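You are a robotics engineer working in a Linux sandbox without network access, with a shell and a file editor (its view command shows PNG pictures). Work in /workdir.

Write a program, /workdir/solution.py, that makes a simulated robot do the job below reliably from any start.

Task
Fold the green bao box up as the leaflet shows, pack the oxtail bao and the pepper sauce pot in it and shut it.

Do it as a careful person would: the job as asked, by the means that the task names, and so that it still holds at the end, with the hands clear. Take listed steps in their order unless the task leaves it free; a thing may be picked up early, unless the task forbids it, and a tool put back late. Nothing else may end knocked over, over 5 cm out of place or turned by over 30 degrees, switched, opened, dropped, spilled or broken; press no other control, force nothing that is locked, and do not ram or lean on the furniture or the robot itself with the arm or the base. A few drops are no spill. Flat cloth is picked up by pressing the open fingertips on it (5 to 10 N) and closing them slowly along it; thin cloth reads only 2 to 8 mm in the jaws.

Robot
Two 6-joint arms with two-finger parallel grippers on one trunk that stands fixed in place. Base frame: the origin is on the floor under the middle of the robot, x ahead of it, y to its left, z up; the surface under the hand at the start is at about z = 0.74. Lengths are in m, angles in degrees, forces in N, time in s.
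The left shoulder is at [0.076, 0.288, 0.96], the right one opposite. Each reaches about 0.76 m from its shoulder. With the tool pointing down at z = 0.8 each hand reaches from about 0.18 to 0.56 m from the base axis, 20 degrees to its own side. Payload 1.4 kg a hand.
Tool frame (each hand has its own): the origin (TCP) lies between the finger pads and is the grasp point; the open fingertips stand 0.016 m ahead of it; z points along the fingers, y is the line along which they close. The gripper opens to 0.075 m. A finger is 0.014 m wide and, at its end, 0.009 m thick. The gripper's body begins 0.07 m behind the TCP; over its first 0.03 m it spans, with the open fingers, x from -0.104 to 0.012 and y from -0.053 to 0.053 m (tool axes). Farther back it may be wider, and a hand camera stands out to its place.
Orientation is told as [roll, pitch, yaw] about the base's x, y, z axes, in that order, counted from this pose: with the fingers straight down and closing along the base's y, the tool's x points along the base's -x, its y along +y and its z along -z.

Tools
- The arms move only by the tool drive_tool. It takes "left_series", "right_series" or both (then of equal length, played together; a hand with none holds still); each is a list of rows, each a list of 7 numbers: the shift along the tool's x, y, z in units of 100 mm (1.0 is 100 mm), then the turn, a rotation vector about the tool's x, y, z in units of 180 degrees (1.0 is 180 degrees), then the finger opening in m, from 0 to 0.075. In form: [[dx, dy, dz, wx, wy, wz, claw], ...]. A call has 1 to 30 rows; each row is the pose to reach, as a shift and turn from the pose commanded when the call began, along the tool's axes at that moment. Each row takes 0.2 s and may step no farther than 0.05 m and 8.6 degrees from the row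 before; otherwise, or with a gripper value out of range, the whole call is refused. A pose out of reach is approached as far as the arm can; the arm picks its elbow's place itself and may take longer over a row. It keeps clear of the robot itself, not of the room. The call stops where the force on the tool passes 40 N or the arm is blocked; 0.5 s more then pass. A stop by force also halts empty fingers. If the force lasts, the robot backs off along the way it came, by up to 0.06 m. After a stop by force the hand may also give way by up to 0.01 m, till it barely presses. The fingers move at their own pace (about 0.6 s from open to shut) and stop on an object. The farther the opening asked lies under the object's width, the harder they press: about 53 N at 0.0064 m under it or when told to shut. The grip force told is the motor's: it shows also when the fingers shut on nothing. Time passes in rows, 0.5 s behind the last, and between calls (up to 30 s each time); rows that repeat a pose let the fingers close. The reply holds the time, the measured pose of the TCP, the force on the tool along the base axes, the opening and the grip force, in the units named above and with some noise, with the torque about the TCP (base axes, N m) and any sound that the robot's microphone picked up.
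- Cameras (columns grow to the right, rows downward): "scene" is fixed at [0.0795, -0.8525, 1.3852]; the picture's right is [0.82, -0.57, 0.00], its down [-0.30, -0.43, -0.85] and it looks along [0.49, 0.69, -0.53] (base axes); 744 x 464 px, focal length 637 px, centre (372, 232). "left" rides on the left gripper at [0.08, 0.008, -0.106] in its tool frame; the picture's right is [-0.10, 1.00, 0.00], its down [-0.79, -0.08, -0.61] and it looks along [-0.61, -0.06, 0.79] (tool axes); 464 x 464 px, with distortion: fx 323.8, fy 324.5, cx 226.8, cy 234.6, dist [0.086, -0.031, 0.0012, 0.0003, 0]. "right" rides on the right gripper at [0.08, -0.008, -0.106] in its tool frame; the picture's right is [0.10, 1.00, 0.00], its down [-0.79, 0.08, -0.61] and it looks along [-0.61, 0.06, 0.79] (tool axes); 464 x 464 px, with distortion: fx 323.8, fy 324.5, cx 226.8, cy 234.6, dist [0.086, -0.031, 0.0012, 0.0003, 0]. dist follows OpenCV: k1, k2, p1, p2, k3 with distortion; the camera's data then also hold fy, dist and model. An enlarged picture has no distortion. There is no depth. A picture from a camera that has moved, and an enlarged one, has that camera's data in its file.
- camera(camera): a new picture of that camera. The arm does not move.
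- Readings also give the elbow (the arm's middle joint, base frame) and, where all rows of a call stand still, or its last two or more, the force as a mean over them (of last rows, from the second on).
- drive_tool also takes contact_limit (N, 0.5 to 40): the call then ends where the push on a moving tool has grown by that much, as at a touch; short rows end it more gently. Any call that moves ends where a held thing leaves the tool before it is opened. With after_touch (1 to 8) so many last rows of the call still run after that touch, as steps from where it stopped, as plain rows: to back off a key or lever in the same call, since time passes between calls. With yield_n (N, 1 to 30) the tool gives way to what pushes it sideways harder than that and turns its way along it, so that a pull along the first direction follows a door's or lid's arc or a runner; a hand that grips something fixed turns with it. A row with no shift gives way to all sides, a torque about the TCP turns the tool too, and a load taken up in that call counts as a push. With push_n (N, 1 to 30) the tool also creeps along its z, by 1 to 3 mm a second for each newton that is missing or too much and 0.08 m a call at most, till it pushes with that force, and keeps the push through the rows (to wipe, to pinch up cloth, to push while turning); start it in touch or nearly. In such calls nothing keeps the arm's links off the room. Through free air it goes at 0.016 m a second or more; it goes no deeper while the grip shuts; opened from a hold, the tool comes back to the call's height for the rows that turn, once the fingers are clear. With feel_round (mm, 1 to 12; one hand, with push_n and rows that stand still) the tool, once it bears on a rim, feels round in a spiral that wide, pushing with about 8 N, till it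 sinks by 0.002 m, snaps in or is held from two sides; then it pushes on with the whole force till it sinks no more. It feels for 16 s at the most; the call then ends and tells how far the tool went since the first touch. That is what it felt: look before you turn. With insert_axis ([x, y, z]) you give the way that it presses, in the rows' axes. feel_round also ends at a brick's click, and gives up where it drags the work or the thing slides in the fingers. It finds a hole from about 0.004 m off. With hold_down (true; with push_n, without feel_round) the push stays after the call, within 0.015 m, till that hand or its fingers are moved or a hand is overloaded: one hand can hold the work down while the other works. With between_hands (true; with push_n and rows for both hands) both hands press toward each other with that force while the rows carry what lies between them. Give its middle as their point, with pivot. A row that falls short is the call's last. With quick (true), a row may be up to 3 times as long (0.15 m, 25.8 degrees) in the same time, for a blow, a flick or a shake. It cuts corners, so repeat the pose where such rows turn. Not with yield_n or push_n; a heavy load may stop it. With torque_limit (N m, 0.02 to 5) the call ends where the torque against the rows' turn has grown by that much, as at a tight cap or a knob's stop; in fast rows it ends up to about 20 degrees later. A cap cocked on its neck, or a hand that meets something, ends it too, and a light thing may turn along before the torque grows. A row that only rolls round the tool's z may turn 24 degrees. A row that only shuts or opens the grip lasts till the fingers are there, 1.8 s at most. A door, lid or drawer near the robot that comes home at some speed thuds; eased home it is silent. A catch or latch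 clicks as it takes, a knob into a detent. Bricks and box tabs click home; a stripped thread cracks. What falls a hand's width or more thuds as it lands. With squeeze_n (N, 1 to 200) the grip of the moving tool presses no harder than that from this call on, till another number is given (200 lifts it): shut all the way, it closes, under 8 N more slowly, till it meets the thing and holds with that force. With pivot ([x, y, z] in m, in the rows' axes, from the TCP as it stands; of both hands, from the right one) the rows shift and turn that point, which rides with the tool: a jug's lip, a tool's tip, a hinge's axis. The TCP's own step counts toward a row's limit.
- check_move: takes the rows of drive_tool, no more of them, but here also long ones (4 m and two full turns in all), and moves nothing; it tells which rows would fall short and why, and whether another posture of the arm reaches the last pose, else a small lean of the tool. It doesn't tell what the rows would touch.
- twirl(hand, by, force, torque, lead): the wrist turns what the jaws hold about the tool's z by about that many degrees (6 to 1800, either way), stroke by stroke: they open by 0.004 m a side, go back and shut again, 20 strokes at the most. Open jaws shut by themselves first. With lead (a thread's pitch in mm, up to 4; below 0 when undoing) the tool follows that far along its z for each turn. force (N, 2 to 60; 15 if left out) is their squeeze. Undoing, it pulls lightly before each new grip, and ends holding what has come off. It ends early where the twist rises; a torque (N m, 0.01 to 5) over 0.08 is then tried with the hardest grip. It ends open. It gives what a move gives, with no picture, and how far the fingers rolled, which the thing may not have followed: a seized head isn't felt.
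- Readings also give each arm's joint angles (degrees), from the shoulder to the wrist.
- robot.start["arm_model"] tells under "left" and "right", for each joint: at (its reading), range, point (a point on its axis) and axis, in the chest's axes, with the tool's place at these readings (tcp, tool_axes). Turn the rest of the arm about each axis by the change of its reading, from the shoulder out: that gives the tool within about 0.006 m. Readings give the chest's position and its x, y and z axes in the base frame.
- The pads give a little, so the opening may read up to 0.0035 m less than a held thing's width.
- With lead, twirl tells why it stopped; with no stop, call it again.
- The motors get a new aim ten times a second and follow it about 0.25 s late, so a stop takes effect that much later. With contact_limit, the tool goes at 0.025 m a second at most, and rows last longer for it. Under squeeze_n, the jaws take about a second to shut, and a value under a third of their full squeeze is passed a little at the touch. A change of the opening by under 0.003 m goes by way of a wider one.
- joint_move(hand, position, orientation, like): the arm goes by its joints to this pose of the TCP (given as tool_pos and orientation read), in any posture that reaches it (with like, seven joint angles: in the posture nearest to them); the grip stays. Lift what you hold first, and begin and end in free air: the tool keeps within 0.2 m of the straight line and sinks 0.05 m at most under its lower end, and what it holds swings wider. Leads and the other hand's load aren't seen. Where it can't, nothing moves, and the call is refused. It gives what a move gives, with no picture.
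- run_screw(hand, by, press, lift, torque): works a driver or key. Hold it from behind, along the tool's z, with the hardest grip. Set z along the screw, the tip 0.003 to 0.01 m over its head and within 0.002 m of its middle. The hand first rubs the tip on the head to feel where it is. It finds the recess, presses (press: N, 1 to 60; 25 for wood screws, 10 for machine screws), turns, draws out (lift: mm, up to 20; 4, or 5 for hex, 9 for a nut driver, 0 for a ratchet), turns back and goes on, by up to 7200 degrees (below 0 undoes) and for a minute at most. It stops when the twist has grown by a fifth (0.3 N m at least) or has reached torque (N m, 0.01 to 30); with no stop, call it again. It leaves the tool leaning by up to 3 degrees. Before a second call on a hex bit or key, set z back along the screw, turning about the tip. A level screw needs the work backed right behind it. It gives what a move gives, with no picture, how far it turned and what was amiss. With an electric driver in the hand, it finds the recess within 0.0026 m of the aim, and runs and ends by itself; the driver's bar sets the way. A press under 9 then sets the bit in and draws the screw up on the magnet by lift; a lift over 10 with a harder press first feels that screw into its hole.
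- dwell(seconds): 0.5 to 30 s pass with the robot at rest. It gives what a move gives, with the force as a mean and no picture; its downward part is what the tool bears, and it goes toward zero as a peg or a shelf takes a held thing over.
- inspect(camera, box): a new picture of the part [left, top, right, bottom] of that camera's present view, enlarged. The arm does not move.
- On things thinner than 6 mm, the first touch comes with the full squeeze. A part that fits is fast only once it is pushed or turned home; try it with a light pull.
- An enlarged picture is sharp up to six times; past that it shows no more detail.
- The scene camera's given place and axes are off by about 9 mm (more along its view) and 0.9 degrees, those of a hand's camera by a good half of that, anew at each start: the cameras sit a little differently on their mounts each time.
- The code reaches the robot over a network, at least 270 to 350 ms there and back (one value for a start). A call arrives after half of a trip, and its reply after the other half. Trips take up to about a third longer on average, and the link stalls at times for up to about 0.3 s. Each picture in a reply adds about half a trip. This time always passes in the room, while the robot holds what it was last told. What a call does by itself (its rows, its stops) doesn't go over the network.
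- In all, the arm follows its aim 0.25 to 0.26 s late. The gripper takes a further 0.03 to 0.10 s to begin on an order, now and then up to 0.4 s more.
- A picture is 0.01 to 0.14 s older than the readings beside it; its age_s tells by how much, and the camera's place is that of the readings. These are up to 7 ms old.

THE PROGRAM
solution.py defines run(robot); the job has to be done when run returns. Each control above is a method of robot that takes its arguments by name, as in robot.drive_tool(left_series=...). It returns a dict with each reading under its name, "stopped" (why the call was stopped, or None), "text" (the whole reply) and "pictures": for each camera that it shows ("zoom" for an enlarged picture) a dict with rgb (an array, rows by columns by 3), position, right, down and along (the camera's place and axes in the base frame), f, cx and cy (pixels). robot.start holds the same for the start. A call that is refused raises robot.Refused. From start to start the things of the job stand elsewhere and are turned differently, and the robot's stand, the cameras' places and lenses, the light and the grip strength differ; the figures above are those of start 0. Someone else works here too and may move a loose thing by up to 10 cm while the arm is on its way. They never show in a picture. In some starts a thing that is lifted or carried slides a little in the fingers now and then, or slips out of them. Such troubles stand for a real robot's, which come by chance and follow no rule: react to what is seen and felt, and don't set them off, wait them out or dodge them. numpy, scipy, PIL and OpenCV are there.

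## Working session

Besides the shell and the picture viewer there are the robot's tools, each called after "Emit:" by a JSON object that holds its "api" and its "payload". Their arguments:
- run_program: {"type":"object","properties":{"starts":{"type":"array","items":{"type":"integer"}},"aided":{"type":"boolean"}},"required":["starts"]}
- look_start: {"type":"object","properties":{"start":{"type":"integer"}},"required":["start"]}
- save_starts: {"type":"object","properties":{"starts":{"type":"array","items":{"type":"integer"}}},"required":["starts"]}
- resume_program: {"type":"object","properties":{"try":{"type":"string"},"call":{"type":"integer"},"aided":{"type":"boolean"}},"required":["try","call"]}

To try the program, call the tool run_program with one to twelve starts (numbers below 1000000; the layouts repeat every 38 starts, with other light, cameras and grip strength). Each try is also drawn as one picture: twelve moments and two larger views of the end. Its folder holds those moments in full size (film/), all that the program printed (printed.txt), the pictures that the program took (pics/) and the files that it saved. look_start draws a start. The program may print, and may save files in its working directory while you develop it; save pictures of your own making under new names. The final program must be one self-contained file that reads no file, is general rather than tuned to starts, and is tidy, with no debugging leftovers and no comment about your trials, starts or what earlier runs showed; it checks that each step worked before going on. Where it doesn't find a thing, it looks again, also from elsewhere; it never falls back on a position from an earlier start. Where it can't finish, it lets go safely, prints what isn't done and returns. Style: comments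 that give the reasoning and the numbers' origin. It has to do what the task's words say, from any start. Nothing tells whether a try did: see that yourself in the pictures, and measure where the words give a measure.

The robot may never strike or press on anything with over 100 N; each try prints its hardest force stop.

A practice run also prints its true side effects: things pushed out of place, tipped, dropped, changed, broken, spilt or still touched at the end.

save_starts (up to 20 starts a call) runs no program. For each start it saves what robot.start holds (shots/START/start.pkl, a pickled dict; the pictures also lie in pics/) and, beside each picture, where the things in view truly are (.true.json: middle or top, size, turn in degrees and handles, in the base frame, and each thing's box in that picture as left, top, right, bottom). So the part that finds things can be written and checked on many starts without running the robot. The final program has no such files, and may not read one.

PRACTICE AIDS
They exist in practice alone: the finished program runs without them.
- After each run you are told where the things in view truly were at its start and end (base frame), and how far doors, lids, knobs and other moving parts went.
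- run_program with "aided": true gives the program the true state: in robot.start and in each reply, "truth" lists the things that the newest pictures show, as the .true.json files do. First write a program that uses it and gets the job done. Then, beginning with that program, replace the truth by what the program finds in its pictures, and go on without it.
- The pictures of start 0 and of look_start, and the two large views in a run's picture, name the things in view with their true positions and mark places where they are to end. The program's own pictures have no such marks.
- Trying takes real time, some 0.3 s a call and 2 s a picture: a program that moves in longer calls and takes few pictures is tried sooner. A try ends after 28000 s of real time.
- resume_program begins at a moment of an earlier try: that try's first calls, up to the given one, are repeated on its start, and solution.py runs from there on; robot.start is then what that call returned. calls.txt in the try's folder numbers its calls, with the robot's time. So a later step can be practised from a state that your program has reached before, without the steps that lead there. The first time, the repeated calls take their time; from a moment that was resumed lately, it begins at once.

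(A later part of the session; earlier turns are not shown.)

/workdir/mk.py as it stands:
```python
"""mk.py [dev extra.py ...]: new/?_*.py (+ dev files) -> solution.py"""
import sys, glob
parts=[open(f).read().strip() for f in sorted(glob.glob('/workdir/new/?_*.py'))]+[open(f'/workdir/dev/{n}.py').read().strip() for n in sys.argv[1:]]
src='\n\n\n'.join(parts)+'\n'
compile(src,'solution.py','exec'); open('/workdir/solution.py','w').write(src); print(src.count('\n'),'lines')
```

View /workdir/v/a.png

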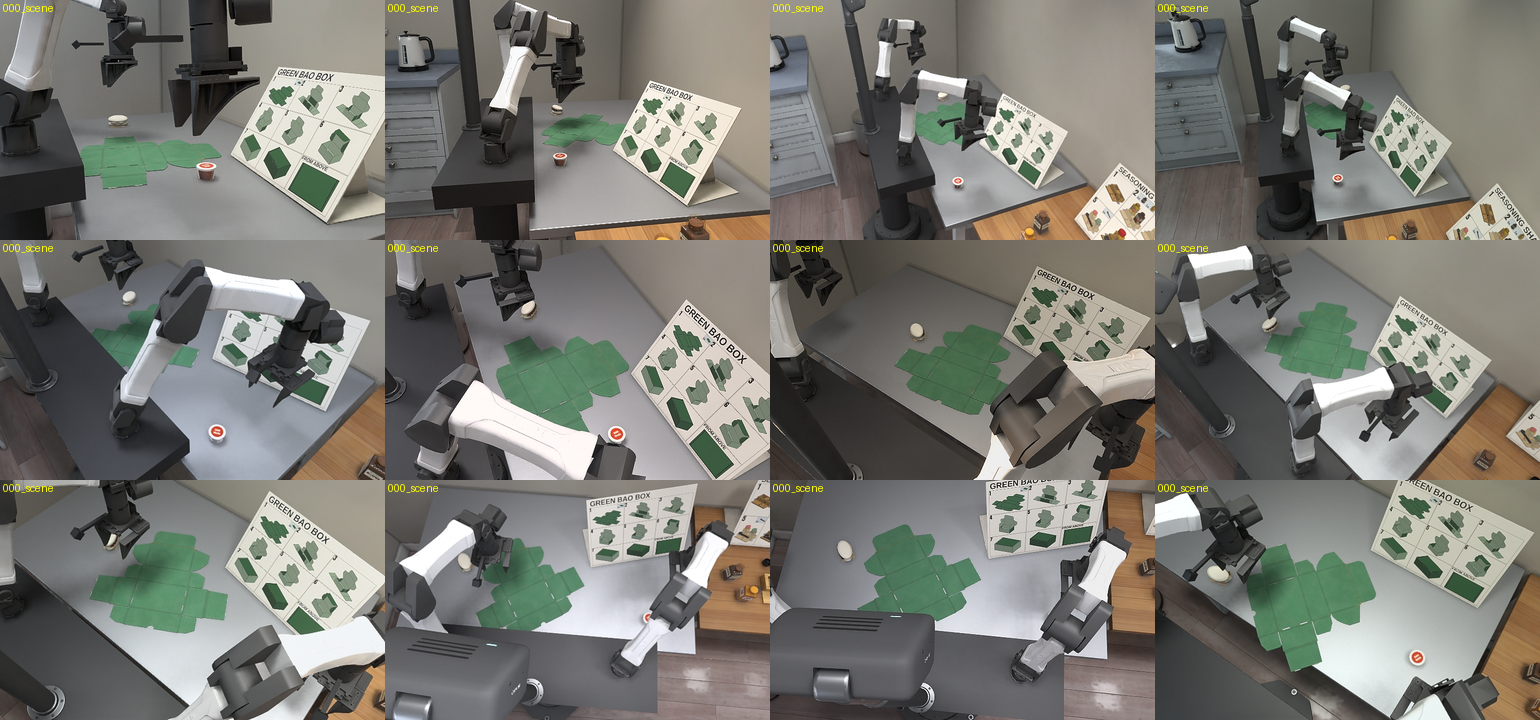

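```bash
cd /workdir; python3 mk.py spy; rm -rf new_090; cp -r new new_090
```

```text
2128 lines
```

Emit:
{"api": "run_program", "payload": {"starts": [25,26,59,64,136,253,139,215], "aided": true}}

```text
start 25: the program ran to its end; ended at 1226 s after 551 calls; force stops 1, the hardest at 40 N; side effects: none; picture: runs/092_start25/film.png
truly, at the start (base frame, m): green bao box middle [0.318, 0.065, 0.741], turned -58.0 degrees; oxtail bao middle [0.454, 0.369, 0.761], turned -151.0 degrees; green bao box inside top [0.321, 0.067, 0.742], turned -58.0 degrees; pepper sauce pot middle [0.271, -0.425, 0.756], turned 126.0 degrees; green bao box left back ear middle [0.332, 0.208, 0.741], turned to 0.0 degrees (shut 90.0, open 0.0); green bao box back wall middle [0.394, 0.113, 0.741], turned to -0.0 degrees (shut 90.0, open 0.0); green bao box left lid wing middle [0.412, 0.252, 0.741], turned to 0.0 degrees (shut 90.0, open 0.0); green bao box left outer wall middle [0.252, 0.17, 0.741], turned to -0.0 degrees (shut 90.0, open 0.0); green bao box lid middle [0.468, 0.16, 0.741], turned to -0.0 degrees (shut 90.0, open 0.0); green bao box left wall top middle [0.232, 0.201, 0.741], turned to 0.0 degrees (shut 90.0, open 0.0); green bao box left inner wall middle [0.214, 0.23, 0.741], turned to 0.0 degrees (shut 90.0, open 0.0); green bao box right back ear middle [0.453, 0.016, 0.741], turned to 0.0 degrees (shut 90.0, open 0.0); green bao box front wall middle [0.243, 0.017, 0.741], turned to 0.0 degrees (shut 90.0, open 0.0); green bao box tuck flap middle [0.54, 0.206, 0.741], turned to -0.0 degrees (shut 90.0, open 0.0); green bao box right lid wing middle [0.527, 0.069, 0.741], turned to 0.0 degrees (shut 90.0, open 0.0); green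 bao box right outer wall middle [0.384, -0.04, 0.741], turned to -0.0 degrees (shut 90.0, open 0.0)
truly, at the end (base frame, m): green bao box middle [0.406, 0.001, 0.741], turned -87.0 degrees; green bao box left wall top middle [0.4, 0.089, 0.808], turned to 85.0 degrees (shut 90.0, open 0.0); green bao box right wall top middle [0.411, -0.088, 0.808], turned to 87.9 degrees (shut 90.0, open 0.0); green bao box left outer wall middle [0.4, 0.091, 0.775], turned to 89.6 degrees (shut 90.0, open 0.0); green bao box right outer wall middle [0.411, -0.09, 0.775], turned to 89.6 degrees (shut 90.0, open 0.0); green bao box left inner wall middle [0.401, 0.086, 0.775], turned to 94.3 degrees (shut 90.0, open 0.0); green bao box right lid wing middle [0.413, -0.082, 0.781], turned to 89.2 degrees (shut 90.0, open 0.0); green bao box right inner wall middle [0.41, -0.085, 0.775], turned to 91.5 degrees (shut 90.0, open 0.0); green bao box lid middle [0.408, 0.001, 0.806], turned to 93.3 degrees (shut 90.0, open 0.0); green bao box front wall middle [0.35, -0.003, 0.774], turned to 90.1 degrees (shut 90.0, open 0.0); green bao box tuck flap middle [0.353, -0.002, 0.773], turned to 86.2 degrees (shut 90.0, open 0.0); green bao box back wall middle [0.462, 0.004, 0.775], turned to 88.9 degrees (shut 90.0, open 0.0); leaflet middle [0.718, -0.349, 0.873], turned -82.0 degrees
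truly, parts that move: green bao box left back ear turns from 90 (shut) to 0 (open) degrees: 0 at the start, -14.8 to 163.1 on the way, 89.5 at the end; green bao box back wall turns from 90 (shut) to 0 (open) degrees: -0 at the start, -0 to 147.8 on the way, 88.9 at the end; green bao box left lid wing turns from 90 (shut) to 0 (open) degrees: 0 at the start, -37.8 to 165 on the way, 89.7 at the end; green bao box left outer wall turns from 90 (shut) to 0 (open) degrees: -0 at the start, -0.7 to 90.4 on the way, 89.6 at the end; green bao box lid turns from 90 (shut) to 0 (open) degrees: -0 at the start, -1.8 to 93.3 on the way, 93.3 at the end; green bao box left wall top turns from 90 (shut) to 0 (open) degrees: 0 at the start, -0.5 to 87.5 on the way, 85 at the end; green bao box left inner wall turns from 90 (shut) to 0 (open) degrees: 0 at the start, 0 to 137.9 on the way, 94.3 at the end; green bao box right back ear turns from 90 (shut) to 0 (open) degrees: 0 at the start, -14.8 to 165.6 on the way, 89.5 at the end

start 26: the program ran to its end; ended at 1179 s after 534 calls; force stops 0; side effects: none; picture: runs/092_start26/film.png
truly, at the start (base frame, m): green bao box middle [0.445, 0.106, 0.741], turned -157.0 degrees; oxtail bao middle [0.354, 0.318, 0.761], turned 109.0 degrees; green bao box inside top [0.446, 0.102, 0.742], turned -157.0 degrees; pepper sauce pot middle [0.497, -0.302, 0.756], turned 168.0 degrees; green bao box right front ear middle [0.306, 0.143, 0.741], turned to -0.0 degrees (shut 90.0, open 0.0); green bao box front wall middle [0.41, 0.188, 0.741], turned to 0.0 degrees (shut 90.0, open 0.0); green bao box right outer wall middle [0.33, 0.058, 0.741], turned to -0.0 degrees (shut 90.0, open 0.0);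 green bao box left front ear middle [0.515, 0.231, 0.741], turned to -0.0 degrees (shut 90.0, open 0.0); green bao box right wall top middle [0.297, 0.044, 0.741], turned to 0.0 degrees (shut 90.0, open 0.0); green bao box right inner wall middle [0.264, 0.03, 0.741], turned to 0.0 degrees (shut 90.0, open 0.0); square curry jar middle [0.505, -0.72, 0.79], turned -98.0 degrees; green bao box left outer wall middle [0.559, 0.154, 0.741], turned to -0.0 degrees (shut 90.0, open 0.0); green bao box right back ear middle [0.374, -0.019, 0.741], turned to 0.0 degrees (shut 90.0, open 0.0); green bao box back wall middle [0.479, 0.023, 0.741], turned to -0.0 degrees (shut 90.0, open 0.0); square allspice jar middle [0.595, -0.67, 0.79], turned -82.0 degrees; green bao box left wall top middle [0.592, 0.168, 0.741], turned to 0.0 degrees (shut 90.0, open 0.0)
truly, at the end (base frame, m): green bao box right wall top middle [0.415, -0.091, 0.808], turned to 88.0 degrees (shut 90.0, open 0.0); green bao box left wall top middle [0.421, 0.086, 0.808], turned to 87.3 degrees (shut 90.0, open 0.0); green bao box right outer wall middle [0.415, -0.093, 0.775], turned to 89.6 degrees (shut 90.0, open 0.0); green bao box left outer wall middle [0.421, 0.089, 0.775], turned to 89.6 degrees (shut 90.0, open 0.0); green bao box right lid wing middle [0.418, -0.085, 0.781], turned to 89.5 degrees (shut 90.0, open 0.0); green bao box right inner wall middle [0.415, -0.088, 0.775], turned to 91.4 degrees (shut 90.0, open 0.0); green bao box left lid wing middle [0.423, 0.08, 0.781], turned to 89.2 degrees (shut 90.0, open 0.0); green bao box left inner wall middle [0.421, 0.083, 0.775], turned to 92.0 degrees (shut 90.0, open 0.0); green bao box lid middle [0.42, -0.002, 0.806], turned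 to 93.2 degrees (shut 90.0, open 0.0); green bao box front wall middle [0.362, -0.001, 0.774], turned to 89.4 degrees (shut 90.0, open 0.0); green bao box tuck flap middle [0.365, -0.001, 0.773], turned to 86.2 degrees (shut 90.0, open 0.0); green bao box back wall middle [0.474, -0.004, 0.775], turned to 88.9 degrees (shut 90.0, open 0.0); leaflet middle [0.801, -0.186, 0.873], turned -87.0 degrees
truly, parts that move: green bao box right front ear turns from 90 (shut) to 0 (open) degrees: -0 at the start, -7 to 165.7 on the way, 89.5 at the end; green bao box front wall turns from 90 (shut) to 0 (open) degrees: 0 at the start, 0 to 144.2 on the way, 89.4 at the end; green bao box right outer wall turns from 90 (shut) to 0 (open) degrees: -0 at the start, -2.2 to 90.3 on the way, 89.6 at the end; green bao box left front ear turns from 90 (shut) to 0 (open) degrees: -0 at the start, -7 to 163 on the way, 89.5 at the end; green bao box right wall top turns from 90 (shut) to 0 (open) degrees: 0 at the start, -0.8 to 95.5 on the way, 88 at the end; green bao box right inner wall turns from 90 (shut) to 0 (open) degrees: 0 at the start, -0.2 to 107.6 on the way, 91.4 at the end; green bao box left outer wall turns from 90 (shut) to 0 (open) degrees: -0 at the start, -0.7 to 90.3 on the way, 89.6 at the end; green bao box right back ear turns from 90 (shut) to 0 (open) degrees: 0 at the start, -15.7 to 164 on the way, 89.5 at the end

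start 59: the program ran to its end; ended at 1195 s after 541 calls; force stops 0; side effects: none; picture: runs/092_start59/film.png
truly, at the start (base frame, m): green bao box middle [0.36, 0.265, 0.741], turned -121.0 degrees; oxtail bao middle [0.291, 0.527, 0.761], turned -71.0 degrees; green bao box inside top [0.364, 0.263, 0.742], turned -121.0 degrees; pepper sauce pot middle [0.253, -0.108, 0.756], turned 48.0 degrees; green bao box right inner wall middle [0.259, 0.097, 0.741], turned to 0.0 degrees (shut 90.0, open 0.0); green bao box right wall top middle [0.277, 0.128, 0.741], turned to 0.0 degrees (shut 90.0, open 0.0); green bao box right outer wall middle [0.296, 0.158, 0.741], turned to -0.0 degrees (shut 90.0, open 0.0); green bao box right back ear middle [0.377, 0.122, 0.741], turned to 0.0 degrees (shut 90.0, open 0.0); green bao box right front ear middle [0.226, 0.213, 0.741], turned to -0.0 degrees (shut 90.0, open 0.0); green bao box right lid wing middle [0.457, 0.08, 0.741], turned to 0.0 degrees (shut 90.0, open 0.0); green bao box front wall middle [0.284, 0.311, 0.741], turned to 0.0 degrees (shut 90.0, open 0.0); green bao box left front ear middle [0.344, 0.407, 0.741], turned to -0.0 degrees (shut 90.0, open 0.0); green bao box left outer wall middle [0.425, 0.371, 0.741], turned to -0.0 degrees (shut 90.0, open 0.0); green bao box back wall middle [0.437, 0.219, 0.741], turned to -0.0 degrees (shut 90.0, open 0.0); green bao box left wall top middle [0.443, 0.402, 0.741], turned to 0.0 degrees (shut 90.0, open 0.0); green bao box left inner wall middle [0.461, 0.432, 0.741], turned to 0.0 degrees (shut 90.0, open 0.0)
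truly, at the end (base frame, m): green bao box middle [0.409, -0.005, 0.741], turned -92.0 degrees; green bao box right wall top middle [0.406, -0.094, 0.808], turned to 88.4 degrees (shut 90.0, open 0.0); green bao box left wall top middle [0.411, 0.084, 0.808], turned to 84.9 degrees (shut 90.0, open 0.0); green bao box right outer wall middle [0.406, -0.096, 0.775], turned to 89.6 degrees (shut 90.0, open 0.0); green bao box right lid wing middle [0.407, -0.088, 0.781], turned to 89.2 degrees (shut 90.0, open 0.0); green bao box right inner wall middle [0.406, -0.091, 0.775], turned to 91.0 degrees (shut 90.0, open 0.0); green bao box left outer wall middle [0.411, 0.086, 0.775], turned to 89.6 degrees (shut 90.0, open 0.0); green bao box left inner wall middle [0.411, 0.081, 0.775], turned to 94.5 degrees (shut 90.0, open 0.0); green bao box lid middle [0.409, -0.005, 0.806], turned to 91.9 degrees (shut 90.0, open 0.0); green bao box front wall middle [0.353, -0.003, 0.774], turned to 90.1 degrees (shut 90.0, open 0.0); green bao box tuck flap middle [0.355, -0.003, 0.773], turned to 87.7 degrees (shut 90.0, open 0.0); green bao box back wall middle [0.464, -0.006, 0.775], turned to 90.3 degrees (shut 90.0, open 0.0); leaflet middle [0.69, -0.252, 0.873], turned -76.0 degrees; square allspice jar middle [0.495, -0.62, 0.79], turned -82.0 degrees
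truly, parts that move: green bao box right inner wall turns from 90 (shut) to 0 (open) degrees: 0 at the start, 0 to 106.4 on the way, 91 at the end; green bao box right wall top turns from 90 (shut) to 0 (open) degrees: 0 at the start, -0.9 to 95.7 on the way, 88.4 at the end; green bao box right outer wall turns from 90 (shut) to 0 (open) degrees: -0 at the start, -1.4 to 89.8 on the way, 89.6 at the end; green bao box right back ear turns from 90 (shut) to 0 (open) degrees: 0 at the start, -14.4 to 164 on the way, 89.5 at the end; green bao box right front ear turns from 90 (shut) to 0 (open) degrees: -0 at the start, -8 to 163.7 on the way, 89.5 at the end; green bao box right lid wing turns from 90 (shut) to 0 (open) degrees: 0 at the start, -1.3 to 164.5 on the way, 89.2 at the end; green bao box front wall turns from 90 (shut) to 0 (open) degrees: 0 at the start, 0 to 144.8 on the way, 90.1 at the end; green bao box left front ear turns from 90 (shut) to 0 (open) degrees: -0 at the start, -8 to 162.5 on the way, 89.5 at the end

start 64: the program ran to its end; ended at 1139 s after 517 calls; force stops 0; side effects: none; picture: runs/092_start64/film.png
truly, at the start (base frame, m): green bao box middle [0.445, 0.106, 0.741], turned -157.0 degrees; oxtail bao middle [0.354, 0.318, 0.761], turned 109.0 degrees; green bao box inside top [0.446, 0.102, 0.742], turned -157.0 degrees; pepper sauce pot middle [0.497, -0.302, 0.756], turned 168.0 degrees; green bao box front wall middle [0.41, 0.188, 0.741], turned to 0.0 degrees (shut 90.0, open 0.0); green bao box right front ear middle [0.306, 0.143, 0.741], turned to -0.0 degrees (shut 90.0, open 0.0); green bao box left front ear middle [0.515, 0.231, 0.741], turned to -0.0 degrees (shut 90.0,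 open 0.0); green bao box right outer wall middle [0.33, 0.058, 0.741], turned to -0.0 degrees (shut 90.0, open 0.0); green bao box left outer wall middle [0.559, 0.154, 0.741], turned to -0.0 degrees (shut 90.0, open 0.0); green bao box right wall top middle [0.297, 0.044, 0.741], turned to 0.0 degrees (shut 90.0, open 0.0); green bao box left wall top middle [0.592, 0.168, 0.741], turned to 0.0 degrees (shut 90.0, open 0.0); green bao box back wall middle [0.479, 0.023, 0.741], turned to -0.0 degrees (shut 90.0, open 0.0); green bao box right inner wall middle [0.264, 0.03, 0.741], turned to 0.0 degrees (shut 90.0, open 0.0); green bao box left inner wall middle [0.625, 0.182, 0.741], turned to 0.0 degrees (shut 90.0, open 0.0); green bao box right back ear middle [0.374, -0.019, 0.741], turned to 0.0 degrees (shut 90.0, open 0.0); green bao box left back ear middle [0.583, 0.069, 0.741], turned to 0.0 degrees (shut 90.0, open 0.0)
truly, at the end (base frame, m): green bao box middle [0.417, 0.003, 0.741], turned -89.0 degrees; green bao box left wall top middle [0.415, 0.092, 0.808], turned to 88.0 degrees (shut 90.0, open 0.0); green bao box right wall top middle [0.418, -0.085, 0.808], turned to 88.2 degrees (shut 90.0, open 0.0); green bao box left outer wall middle [0.415, 0.094, 0.775], turned to 89.6 degrees (shut 90.0, open 0.0); green bao box left lid wing middle [0.418, 0.086, 0.781], turned to 89.2 degrees (shut 90.0, open 0.0); green bao box left inner wall middle [0.415, 0.089, 0.775], turned to 91.4 degrees (shut 90.0, open 0.0); green bao box right outer wall middle [0.418, -0.088, 0.775], turned to 89.6 degrees (shut 90.0, open 0.0); green bao box right front ear middle [0.387, -0.086, 0.773], turned to 89.5 degrees (shut 90.0, open 0.0); green bao box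 right lid wing middle [0.421, -0.079, 0.781], turned to 89.2 degrees (shut 90.0, open 0.0); green bao box right inner wall middle [0.418, -0.083, 0.775], turned to 91.1 degrees (shut 90.0, open 0.0); green bao box left back ear middle [0.447, 0.092, 0.774], turned to 89.5 degrees (shut 90.0, open 0.0); green bao box lid middle [0.42, 0.003, 0.806], turned to 93.7 degrees (shut 90.0, open 0.0); green bao box front wall middle [0.361, 0.003, 0.774], turned to 90.3 degrees (shut 90.0, open 0.0); green bao box tuck flap middle [0.364, 0.003, 0.773], turned to 85.7 degrees (shut 90.0, open 0.0); green bao box back wall middle [0.473, 0.004, 0.775], turned to 88.4 degrees (shut 90.0, open 0.0); leaflet middle [0.801, -0.186, 0.873], turned -87.0 degrees
truly, parts that move: green bao box front wall turns from 90 (shut) to 0 (open) degrees: 0 at the start, 0 to 145 on the way, 90.3 at the end; green bao box right front ear turns from 90 (shut) to 0 (open) degrees: -0 at the start, -8.5 to 164 on the way, 89.5 at the end; green bao box left front ear turns from 90 (shut) to 0 (open) degrees: -0 at the start, -8.5 to 164.8 on the way, 89.5 at the end; green bao box right outer wall turns from 90 (shut) to 0 (open) degrees: -0 at the start, -3.7 to 90.1 on the way, 89.6 at the end; green bao box left outer wall turns from 90 (shut) to 0 (open) degrees: -0 at the start, -0.5 to 90.2 on the way, 89.6 at the end; green bao box right wall top turns from 90 (shut) to 0 (open) degrees: 0 at the start, -0.8 to 101.6 on the way, 88.2 at the end; green bao box left wall top turns from 90 (shut) to 0 (open) degrees: 0 at the start, -0.4 to 102.4 on the way, 88 at the end; green bao box back wall turns from 90 (shut) to 0 (open) degrees: -0 at the start, -0.1 to 148.1 on the way, 88.4 at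 the end

start 136: the program ran to its end; ended at 1162 s after 526 calls; force stops 0; side effects: none; picture: runs/092_start136/film.png
truly, at the start (base frame, m): green bao box middle [0.308, -0.06, 0.741], turned -101.0 degrees; oxtail bao middle [0.388, 0.359, 0.761], turned 161.0 degrees; green bao box inside top [0.312, -0.061, 0.742], turned -101.0 degrees; pepper sauce pot middle [0.463, -0.314, 0.756], turned 2.0 degrees; green bao box left inner wall middle [0.345, 0.132, 0.741], turned to 0.0 degrees (shut 90.0, open 0.0); green bao box left wall top middle [0.338, 0.097, 0.741], turned to 0.0 degrees (shut 90.0, open 0.0); green bao box left outer wall middle [0.331, 0.062, 0.741], turned to -0.0 degrees (shut 90.0, open 0.0); green bao box left front ear middle [0.243, 0.067, 0.741], turned to -0.0 degrees (shut 90.0, open 0.0); green bao box left back ear middle [0.416, 0.035, 0.741], turned to 0.0 degrees (shut 90.0, open 0.0); green bao box front wall middle [0.221, -0.044, 0.741], turned to 0.0 degrees (shut 90.0, open 0.0); green bao box back wall middle [0.396, -0.077, 0.741], turned to -0.0 degrees (shut 90.0, open 0.0); green bao box left lid wing middle [0.504, 0.013, 0.741], turned to 0.0 degrees (shut 90.0, open 0.0); green bao box lid middle [0.483, -0.093, 0.741], turned to -0.0 degrees (shut 90.0, open 0.0); green bao box right front ear middle [0.201, -0.155, 0.741], turned to -0.0 degrees (shut 90.0, open 0.0); square allspice jar middle [0.495, -0.82, 0.79], turned -82.0 degrees; green bao box right inner wall middle [0.272, -0.253, 0.741], turned to 0.0 degrees (shut 90.0, open 0.0)
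truly, at the end (base frame, m): green bao box middle [0.41, 0.0, 0.741], turned -90.0 degrees; green bao box right wall top middle [0.409, -0.089, 0.808], turned to 88.3 degrees (shut 90.0, open 0.0); green bao box left wall top middle [0.411, 0.089, 0.808], turned to 85.2 degrees (shut 90.0, open 0.0); green bao box left outer wall middle [0.411, 0.091, 0.775], turned to 89.6 degrees (shut 90.0, open 0.0); green bao box right outer wall middle [0.409, -0.091, 0.775], turned to 89.6 degrees (shut 90.0, open 0.0); green bao box right lid wing middle [0.41, -0.082, 0.783], turned to 90.2 degrees (shut 90.0, open 0.0); green bao box left lid wing middle [0.411, 0.082, 0.783], turned to 90.9 degrees (shut 90.0, open 0.0); green bao box left inner wall middle [0.411, 0.086, 0.775], turned to 94.1 degrees (shut 90.0, open 0.0); green bao box right inner wall middle [0.409, -0.086, 0.775], turned to 91.1 degrees (shut 90.0, open 0.0); green bao box lid middle [0.411, 0.0, 0.808], turned to 90.1 degrees (shut 90.0, open 0.0); green bao box tuck flap middle [0.356, 0.001, 0.777], turned to 89.6 degrees (shut 90.0, open 0.0); green bao box front wall middle [0.354, 0.001, 0.774], turned to 90.2 degrees (shut 90.0, open 0.0); green bao box back wall middle [0.466, 0.0, 0.775], turned to 90.1 degrees (shut 90.0, open 0.0); leaflet middle [0.693, -0.408, 0.873], turned -98.0 degrees
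truly, parts that move: green bao box left inner wall turns from 90 (shut) to 0 (open) degrees: 0 at the start, 0 to 136.4 on the way, 94.1 at the end; green bao box left wall top turns from 90 (shut) to 0 (open) degrees: 0 at the start, -0.7 to 87.5 on the way, 85.2 at the end; green bao box left outer wall turns from 90 (shut) to 0 (open) degrees: -0 at the start, -0.7 to 90.4 on the way, 89.6 at the end; green bao box left front ear turns from 90 (shut) to 0 (open) degrees: -0 at the start, -10 to 162.4 on the way, 89.5 at the end; green bao box left back ear turns from 90 (shut) to 0 (open) degrees: 0 at the start, -14.5 to 165.2 on the way, 89.5 at the end; green bao box front wall turns from 90 (shut) to 0 (open) degrees: 0 at the start, 0 to 145.8 on the way, 90.2 at the end; green bao box back wall turns from 90 (shut) to 0 (open) degrees: -0 at the start, -0 to 147.6 on the way, 90.1 at the end; green bao box left lid wing turns from 90 (shut) to 0 (open) degrees: 0 at the start, -37.5 to 169.4 on the way, 90.9 at the end

start 253: the program ran to its end; ended at 1139 s after 507 calls; force stops 0; side effects: none; picture: runs/092_start253/film.png
truly, at the start (base frame, m): green bao box middle [0.318, 0.065, 0.741], turned -58.0 degrees; oxtail bao middle [0.454, 0.369, 0.761], turned -151.0 degrees; green bao box inside top [0.321, 0.067, 0.742], turned -58.0 degrees; pepper sauce pot middle [0.271, -0.425, 0.756], turned 126.0 degrees; green bao box left lid wing middle [0.412, 0.252, 0.741], turned to 0.0 degrees (shut 90.0, open 0.0); leaflet middle [0.631, -0.352, 0.873], turned -75.0 degrees; green bao box left inner wall middle [0.214, 0.23, 0.741], turned to 0.0 degrees (shut 90.0, open 0.0); green bao box left back ear middle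 [0.332, 0.208, 0.741], turned to 0.0 degrees (shut 90.0, open 0.0); green bao box right front ear middle [0.304, -0.078, 0.741], turned to -0.0 degrees (shut 90.0, open 0.0); green bao box left outer wall middle [0.252, 0.17, 0.741], turned to -0.0 degrees (shut 90.0, open 0.0)
truly, at the end (base frame, m): green bao box middle [0.406, 0.0, 0.741], turned -91.0 degrees; green bao box right wall top middle [0.405, -0.089, 0.808], turned to 88.0 degrees (shut 90.0, open 0.0); green bao box left wall top middle [0.407, 0.088, 0.808], turned to 85.1 degrees (shut 90.0, open 0.0); green bao box right outer wall middle [0.405, -0.091, 0.775], turned to 89.6 degrees (shut 90.0, open 0.0); green bao box right lid wing middle [0.407, -0.083, 0.783], turned to 89.4 degrees (shut 90.0, open 0.0); green bao box left outer wall middle [0.407, 0.091, 0.775], turned to 89.6 degrees (shut 90.0, open 0.0); green bao box left lid wing middle [0.409, 0.082, 0.783], turned to 91.1 degrees (shut 90.0, open 0.0); green bao box right inner wall middle [0.405, -0.086, 0.775], turned to 91.4 degrees (shut 90.0, open 0.0); green bao box left inner wall middle [0.407, 0.085, 0.775], turned to 94.3 degrees (shut 90.0, open 0.0); green bao box lid middle [0.409, 0.0, 0.808], turned to 91.5 degrees (shut 90.0, open 0.0); green bao box tuck flap middle [0.353, 0.0, 0.777], turned to 88.0 degrees (shut 90.0, open 0.0); green bao box front wall middle [0.35, 0.0, 0.774], turned to 90.2 degrees (shut 90.0, open 0.0); green bao box back wall middle [0.463, -0.001, 0.775], turned to 88.6 degrees (shut 90.0, open 0.0); leaflet middle [0.703, -0.348, 0.873], turned -80.0 degrees
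truly, parts that move: green bao box left lid wing turns from 90 (shut) to 0 (open) degrees: 0 at the start, -37.2 to 168.1 on the way, 91.1 at the end; green bao box left inner wall turns from 90 (shut) to 0 (open) degrees: 0 at the start, 0 to 133.5 on the way, 94.3 at the end; green bao box left back ear turns from 90 (shut) to 0 (open) degrees: 0 at the start, -13.4 to 163.8 on the way, 89.5 at the end; green bao box right front ear turns from 90 (shut) to 0 (open) degrees: -0 at the start, -9.4 to 163.2 on the way, 89.5 at the end; green bao box left outer wall turns from 90 (shut) to 0 (open) degrees: -0 at the start, -0.7 to 90.4 on the way, 89.6 at the end; green bao box left wall top turns from 90 (shut) to 0 (open) degrees: 0 at the start, -0.5 to 87.6 on the way, 85.1 at the end; green bao box back wall turns from 90 (shut) to 0 (open) degrees: -0 at the start, -0 to 147.1 on the way, 88.6 at the end; green bao box left front ear turns from 90 (shut) to 0 (open) degrees: -0 at the start, -9.3 to 162.5 on the way, 89.5 at the end

start 139: the program ran to its end; ended at 1163 s after 546 calls; force stops 0; side effects: none; picture: runs/092_start139/film.png
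truly, at the start (base frame, m): green bao box middle [0.318, 0.065, 0.741], turned -58.0 degrees; oxtail bao middle [0.454, 0.369, 0.761], turned -151.0 degrees; green bao box inside top [0.321, 0.067, 0.742], turned -58.0 degrees; pepper sauce pot middle [0.27, -0.425, 0.756], turned 126.0 degrees; green bao box left outer wall middle [0.252, 0.17, 0.741], turned to -0.0 degrees (shut 90.0, open 0.0); green bao box left back ear middle [0.332, 0.208, 0.741], turned to 0.0 degrees (shut 90.0, open 0.0); green bao box left wall top middle [0.233, 0.201, 0.741], turned to 0.0 degrees (shut 90.0, open 0.0); green bao box back wall middle [0.394, 0.113, 0.741], turned to -0.0 degrees (shut 90.0, open 0.0); green bao box left front ear middle [0.183, 0.114, 0.741], turned to -0.0 degrees (shut 90.0, open 0.0); green bao box left inner wall middle [0.214, 0.23, 0.741], turned to 0.0 degrees (shut 90.0, open 0.0); green bao box front wall middle [0.243, 0.017, 0.741], turned to 0.0 degrees (shut 90.0, open 0.0); green bao box left lid wing middle [0.412, 0.251, 0.741], turned to 0.0 degrees (shut 90.0, open 0.0); green bao box lid middle [0.469, 0.16, 0.741], turned to -0.0 degrees (shut 90.0, open 0.0); green bao box right back ear middle [0.453, 0.016, 0.741], turned to 0.0 degrees (shut 90.0, open 0.0); green bao box right outer wall middle [0.384, -0.04, 0.741], turned to -0.0 degrees (shut 90.0, open 0.0); leaflet middle [0.631, -0.352, 0.873], turned -75.0 degrees
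truly, at the end (base frame, m): green bao box middle [0.407, 0.001, 0.741], turned -89.0 degrees; green bao box left wall top middle [0.407, 0.09, 0.808], turned to 85.4 degrees (shut 90.0, open 0.0); green bao box right wall top middle [0.408, -0.088, 0.808], turned to 87.6 degrees (shut 90.0, open 0.0); green bao box left outer wall middle [0.406, 0.092, 0.775], turned to 89.6 degrees (shut 90.0, open 0.0); green bao box left inner wall middle [0.407, 0.087, 0.775], turned to 94.0 degrees (shut 90.0, open 0.0); green bao box right outer wall middle [0.408, -0.09, 0.775], turned to 89.6 degrees (shut 90.0, open 0.0); green bao box right lid wing middle [0.41, -0.082, 0.781], turned to 89.2 degrees (shut 90.0, open 0.0); green bao box right inner wall middle [0.408, -0.085, 0.775], turned to 91.7 degrees (shut 90.0, open 0.0); green bao box lid middle [0.409, 0.001, 0.806], turned to 92.8 degrees (shut 90.0, open 0.0); green bao box front wall middle [0.352, 0.0, 0.774], turned to 90.8 degrees (shut 90.0, open 0.0); green bao box tuck flap middle [0.354, 0.0, 0.773], turned to 86.7 degrees (shut 90.0, open 0.0); green bao box back wall middle [0.464, 0.001, 0.775], turned to 89.4 degrees (shut 90.0, open 0.0); leaflet middle [0.71, -0.353, 0.873], turned -82.0 degrees
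truly, parts that move: green bao box left outer wall turns from 90 (shut) to 0 (open) degrees: -0 at the start, -0.9 to 90.4 on the way, 89.6 at the end; green bao box left back ear turns from 90 (shut) to 0 (open) degrees: 0 at the start, -18.2 to 163.8 on the way, 89.5 at the end; green bao box left wall top turns from 90 (shut) to 0 (open) degrees: 0 at the start, -0.3 to 88.1 on the way, 85.4 at the end; green bao box back wall turns from 90 (shut) to 0 (open) degrees: -0 at the start, -0 to 148.8 on the way, 89.4 at the end; green bao box left front ear turns from 90 (shut) to 0 (open) degrees: -0 at the start, -7.1 to 163.1 on the way, 89.5 at the end; green bao box left inner wall turns from 90 (shut) to 0 (open) degrees: 0 at the start, 0 to 134.4 on the way, 94 at the end; green bao box front wall turns from 90 (shut) to 0 (open) degrees: 0 at the start, 0 to 144.3 on the way, 90.8 at the end; green bao box left lid wing turns from 90 (shut) to 0 (open) degrees: 0 at the start, -38.5 to 166 on the way, 89.7 at the end

start 215: the program ran to its end; ended at 297 s after 154 calls; force stops 0; side effects: none; picture: runs/092_start215/film.png
truly, at the start (base frame, m): green bao box middle [0.318, 0.065, 0.741], turned -58.0 degrees; oxtail bao middle [0.454, 0.369, 0.761], turned -151.0 degrees; green bao box inside top [0.321, 0.067, 0.742], turned -58.0 degrees; pepper sauce pot middle [0.27, -0.425, 0.756], turned 126.0 degrees; leaflet middle [0.631, -0.352, 0.873], turned -75.0 degrees; green bao box left lid wing middle [0.412, 0.251, 0.741], turned to 0.0 degrees (shut 90.0, open 0.0); green bao box left inner wall middle [0.214, 0.23, 0.741], turned to 0.0 degrees (shut 90.0, open 0.0); green bao box left back ear middle [0.332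, 0.208, 0.741], turned to 0.0 degrees (shut 90.0, open 0.0); green bao box right front ear middle [0.304, -0.078, 0.741], turned to -0.0 degrees (shut 90.0, open 0.0); green bao box right inner wall middle [0.422, -0.1, 0.741], turned to 0.0 degrees (shut 90.0, open 0.0); green bao box left wall top middle [0.233, 0.201, 0.741], turned to 0.0 degrees (shut 90.0, open 0.0); square allspice jar middle [0.495, -0.77, 0.79], turned -82.0 degrees; green bao box right wall top middle [0.404, -0.071, 0.741], turned to 0.0 degrees (shut 90.0, open 0.0); green bao box left outer wall middle [0.252, 0.17, 0.741], turned to -0.0 degrees (shut 90.0, open 0.0)
truly, at the end (base frame, m): green bao box middle [0.318, 0.065, 0.741], turned -58.0 degrees; oxtail bao middle [0.399, 0.496, 0.761], turned 170.0 degrees; green bao box inside top [0.321, 0.067, 0.742], turned -58.0 degrees; pepper sauce pot middle [0.368, -0.41, 0.756], turned 125.0 degrees; green bao box left lid wing middle [0.412, 0.251, 0.741], turned to 0.0 degrees (shut 90.0, open 0.0); green bao box left back ear middle [0.332, 0.208, 0.741], turned to 0.0 degrees (shut 90.0, open 0.0); green bao box lid middle [0.469, 0.16, 0.741], turned to -0.0 degrees (shut 90.0, open 0.0); green bao box back wall middle [0.394, 0.113, 0.741], turned to -0.0 degrees (shut 90.0, open 0.0); green bao box right inner wall middle [0.422, -0.1, 0.741], turned to 0.0 degrees (shut 90.0, open 0.0); green bao box left outer wall middle [0.252, 0.17, 0.741], turned to -0.0 degrees (shut 90.0, open 0.0); green bao box tuck flap middle [0.541, 0.205, 0.741], turned to -0.0 degrees (shut 90.0, open 0.0); green bao box left wall top middle [0.233, 0.201, 0.741], turned to 0.0 degrees (shut 90.0, open 0.0); green bao box right wall top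 middle [0.404, -0.071, 0.741], turned to 0.0 degrees (shut 90.0, open 0.0); green bao box left inner wall middle [0.214, 0.23, 0.741], turned to 0.0 degrees (shut 90.0, open 0.0); green bao box right front ear middle [0.304, -0.078, 0.741], turned to -0.0 degrees (shut 90.0, open 0.0); green bao box right outer wall middle [0.384, -0.04, 0.741], turned to -0.0 degrees (shut 90.0, open 0.0)
truly, parts that move: green bao box left lid wing turns from 90 (shut) to 0 (open) degrees: 0 at the start, 0 to 0 on the way, 0 at the end; green bao box left inner wall turns from 90 (shut) to 0 (open) degrees: 0 at the start, 0 to 0 on the way, 0 at the end; green bao box left back ear turns from 90 (shut) to 0 (open) degrees: 0 at the start, 0 to 0 on the way, 0 at the end; green bao box right front ear turns from 90 (shut) to 0 (open) degrees: -0 at the start, -0 to -0 on the way, -0 at the end; green bao box right inner wall turns from 90 (shut) to 0 (open) degrees: 0 at the start, 0 to 0 on the way, 0 at the end; green bao box left wall top turns from 90 (shut) to 0 (open) degrees: 0 at the start, 0 to 0 on the way, 0 at the end; green bao box right wall top turns from 90 (shut) to 0 (open) degrees: 0 at the start, 0 to 0 on the way, 0 at the end; green bao box left outer wall turns from 90 (shut) to 0 (open) degrees: -0 at the start, -0 to -0 on the way, -0 at the end
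```

```bash
cd /workdir; ls runs | tail -20; cat runs/092_start215/sum.txt; tail -40 runs/092_start215/log.txt; cat runs/092_start215/printed.txt | tail -20
```

```text
089_start101
089_start102
089_start25
089_start26
089_start58
089_start59
089_start62
089_start63
089_start64
089_start65
089_start66
089_start67
092_start136
092_start139
092_start215
092_start25
092_start253
092_start26
092_start59
092_start64
#0 STAGE get ready
#2    find_blank (335,75,32.0) 0.781
#44    calib med 0.628 over 6: 0 max 3.034 prior 1.673
#44    find_blank (335,75,32.4) 0.785
#44    find_blank (315,65,32.4) 0.781
#44    find_blank (320,65,32.4) 0.785
#44 survey 18 (320,65,32.4) true (318,65,32.0) scene fix [0.015, 0.515]
#65   item sauce pot (708,-525,0.0) 0.349 true (275,-426,126.4)
#90   see (319,64,32.4) lfe=86 lt=52 li=78 q72 | err 1.2 0.0 TRUE lt:0 li:0 10s
#90 slide  t=149 real=257
#91     grip_front:1187 None {'left hand out of reach, approached as far as the arm can': "row 7 (row 7: the arm would meet the robot's body; short by 0.01 m and 3.0 degrees)"}
#92     grip_front:1187 None {'left hand out of reach, approached as far as the arm can': "row 1 (row 1: the arm would meet the robot's body; short by 0.02 m and 7.0 degrees)"}
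#92   RETREAT Stopped('a pose was out of reach')
#94     home:667 None {'left hand out of reach, approached as far as the arm can': 'row 3 (row 3: joint 4 at its end (1 is at the shoulder); short by 0.012 m and 3.0 degrees)'}
#98   see (319,64,32.4) lfe=89 q70 | err 1.1 0.0 TRUE lt:0 li:0
#98 slide  t=172 real=284
#99     grip_front:1187 None {'left hand out of reach, approached as far as the arm can': "row 7 (row 7: the arm would meet the robot's body; short by 0.014 m and 4.0 degrees)"}
#100     grip_front:1187 None {'left hand out of reach, approached as far as the arm can': "row 1 (row 1: the arm would meet the robot's body; short by 0.021 m and 7.0 degrees)"}
#100   RETREAT Stopped('a pose was out of reach')
#102     home:667 None {'left hand out of reach, approached as far as the arm can': 'row 3 (row 3: joint 4 at its end (1 is at the shoulder); short by 0.031 m and 8.0 degrees)'}
#106   see (319,64,32.4) lfe=86 q71 | err 1.3 0.0 TRUE lt:0 li:0
#106 slide  t=191 real=310
#107     grip_front:1187 None {'left hand out of reach, approached as far as the arm can': "row 7 (row 7: the arm would meet the robot's body; short by 0.012 m and 3.0 degrees)"}
#108     grip_front:1187 None {'left hand out of reach, approached as far as the arm can': "row 1 (row 1: the arm would meet the robot's body; short by 0.021 m and 7.0 degrees)"}
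#108   RETREAT Stopped('a pose was out of reach')
#110     home:667 None {'left hand out of reach, approached as far as the arm can': 'row 3 (row 3: joint 4 at its end (1 is at the shoulder); short by 0.015 m and 4.0 degrees)'}
#114   see (319,64,32.4)  q70 | err 1.1 0.0 TRUE lt:0 li:0
#114 slide  t=209 real=335
#115     grip_front:1187 None {'left hand out of reach, approached as far as the arm can': "row 7 (row 7: the arm would meet the robot's body; short by 0.012 m and 3.0 degrees)"}
#116     grip_front:1187 None {'left hand out of reach, approached as far as the arm can': "row 1 (row 1: the arm would meet the robot's body; short by 0.022 m and 7.0 degrees)"}
#116   RETREAT Stopped('a pose was out of reach')
#118     home:667 None {'left hand out of reach, approached as far as the arm can': 'row 3 (row 3: joint 4 at its end (1 is at the shoulder); short by 0.019 m and 5.0 degrees)'}
#122   see (319,64,32.4)  q71 | err 1.1 0.0 TRUE lt:0 li:0
#122 slide  t=228 real=361
#123     grip_front:1187 None {'left hand out of reach, approached as far as the arm can': "row 7 (row 7: the arm would meet the robot's body; short by 0.013 m and 3.0 degrees)"}
#124     grip_front:1187 None {'left hand out of reach, approached as far as the arm can': "row 1 (row 1: the arm would meet the robot's body; short by 0.021 m and 7.0 degrees)"}
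#124   RETREAT Stopped('a pose was out of reach')
#126     home:667 None {'left hand out of reach, approached as far as the arm can': 'row 3 (row 3: joint 4 at its end (1 is at the shoulder); short by 0.017 m and 5.0 degrees)'}
#130   see (319,64,32.4)  q71 | err 1.2 0.0 TRUE lt:0 li:0
#130 slide  t=246 real=382
#131     grip_front:1187 None {'left hand out of reach, approached as far as the arm can': "row 7 (row 7: the arm would meet the robot's body; short by 0.013 m and 3.0 degrees)"}
#132     grip_front:1187 None {'left hand out of reach, approached as far as the arm can': "row 1 (row 1: the arm would meet the robot's body; short by 0.022 m and 7.0 degrees)"}
#132   RETREAT Stopped('a pose was out of reach')
#134     home:667 None {'left hand out of reach, approached as far as the arm can': 'row 3 (row 3: joint 4 at its end (1 is at the shoulder); short by 0.031 m and 8.0 degrees)'}
#138   see (319,64,32.4)  q71 | err 1.2 0.0 TRUE lt:0 li:0
#138 slide  t=261 real=403
#139     grip_front:1187 None {'left hand out of reach, approached as far as the arm can': "row 7 (row 7: the arm would meet the robot's body; short by 0.013 m and 3.0 degrees)"}
#140     grip_front:1187 None {'left hand out of reach, approached as far as the arm can': "row 1 (row 1: the arm would meet the robot's body; short by 0.021 m and 7.0 degrees)"}
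#140   RETREAT Stopped('a pose was out of reach')
#142     home:667 None {'left hand out of reach, approached as far as the arm can': 'row 3 (row 3: joint 4 at its end (1 is at the shoulder); short by 0.015 m and 4.0 degrees)'}
#146   see (319,63,32.4)  q71 | err 1.3 0.0 TRUE lt:0 li:0
#146 slide  t=277 real=425
#147     grip_front:1187 None {'left hand out of reach, approached as far as the arm can': "row 7 (row 7: the arm would meet the robot's body; short by 0.014 m and 4.0 degrees)"}
#148     grip_front:1187 None {'left hand out of reach, approached as far as the arm can': "row 1 (row 1: the arm would meet the robot's body; short by 0.021 m and 7.0 degrees)"}
#148   RETREAT Stopped('a pose was out of reach')
#150     home:667 None {'left hand out of reach, approached as far as the arm can': 'row 3 (row 3: joint 4 at its end (1 is at the shoulder); short by 0.018 m and 5.0 degrees)'}
#154   see (319,63,32.4)  q71 | err 1.4 0.0 TRUE lt:0 li:0
#154 FAILED Failure('the box could not be moved to where the hands reach it') t=295 real=448
#154   RETREAT Failure('the box could not be moved to where the hands reach it')
#125 retreat:679 L [167, 113, 116] F [0, -1, -1] w49.8 
#126 home:667 L [209, 96, 75] F [1, 0, 0] w49.8 
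==     home:667 None {'left hand out of reach, approached as far as the arm can': 'row 3 (row 3: joint 4 at its end (1 is at the shoulder); short by 0.017 m and 5.0 degrees)'}
#127 home:667 L [143, 95, 164] F [2, -1, 0] w75.0 
==   see (319,64,32.4)  q71 | err 1.2 0.0 TRUE lt:0 li:0
== slide  t=246 real=382
#131 grip_front:1187 L [-16, 84, 97] F [0, 0, 1] w53.1 
==     grip_front:1187 None {'left hand out of reach, approached as far as the arm can': "row 7 (row 7: the arm would meet the robot's body; short by 0.013 m and 3.0 degrees)"}
#132 grip_front:1187 L [-16, 86, 95] F [0, 0, 0] w34.9 
==     grip_front:1187 None {'left hand out of reach, approached as far as the arm can': "row 1 (row 1: the arm would meet the robot's body; short by 0.022 m and 7.0 degrees)"}
==   RETREAT Stopped('a pose was out of reach')
#133 retreat:679 L [169, 114, 115] F [1, -1, -1] w49.9 
#134 home:667 L [210, 101, 75] F [1, 0, 0] w49.9 
==     home:667 None {'left hand out of reach, approached as far as the arm can': 'row 3 (row 3: joint 4 at its end (1 is at the shoulder); short by 0.031 m and 8.0 degrees)'}
#135 home:667 L [143, 94, 164] F [2, -2, 0] w75.1 
==   see (319,64,32.4)  q71 | err 1.2 0.0 TRUE lt:0 li:0
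== slide  t=261 real=403
#139 grip_front:1187 L [-17, 83, 95] F [1, 1, 0] w52.9 
==     grip_front:1187 None {'left hand out of reach, approached as far as the arm can': "row 7 (row 7: the arm would meet the robot's body; short by 0.013 m and 3.0 degrees)"}
#140 grip_front:1187 L [-16, 85, 94] F [0, -1, 0] w35.0 
==     grip_front:1187 None {'left hand out of reach, approached as far as the arm can': "row 1 (row 1: the arm would meet the robot's body; short by 0.021 m and 7.0 degrees)"}
==   RETREAT Stopped('a pose was out of reach')
#141 retreat:679 L [166, 113, 114] F [-1, 0, 0] w50.1 
#142 home:667 L [211, 97, 74] F [2, -1, 1] w50.1 
==     home:667 None {'left hand out of reach, approached as far as the arm can': 'row 3 (row 3: joint 4 at its end (1 is at the shoulder); short by 0.015 m and 4.0 degrees)'}
#143 home:667 L [142, 95, 164] F [3, -1, 2] w75.0 
==   see (319,63,32.4)  q71 | err 1.3 0.0 TRUE lt:0 li:0
== slide  t=277 real=425
#147 grip_front:1187 L [-17, 84, 97] F [0, -1, 2] w53.1 
==     grip_front:1187 None {'left hand out of reach, approached as far as the arm can': "row 7 (row 7: the arm would meet the robot's body; short by 0.014 m and 4.0 degrees)"}
#148 grip_front:1187 L [-17, 85, 97] F [1, 0, 1] w34.8 
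==     grip_front:1187 None {'left hand out of reach, approached as far as the arm can': "row 1 (row 1: the arm would meet the robot's body; short by 0.021 m and 7.0 degrees)"}
==   RETREAT Stopped('a pose was out of reach')
#149 retreat:679 L [169, 113, 115] F [-1, 1, -1] w50.2 
#150 home:667 L [209, 98, 75] F [-5, 2, 0] w50.2 
==     home:667 None {'left hand out of reach, approached as far as the arm can': 'row 3 (row 3: joint 4 at its end (1 is at the shoulder); short by 0.018 m and 5.0 degrees)'}
#151 home:667 L [143, 93, 164] F [3, -2, 0] w74.9 
==   see (319,63,32.4)  q71 | err 1.4 0.0 TRUE lt:0 li:0
== FAILED Failure('the box could not be moved to where the hands reach it') t=295 real=448
==   RETREAT Failure('the box could not be moved to where the hands reach it')
```

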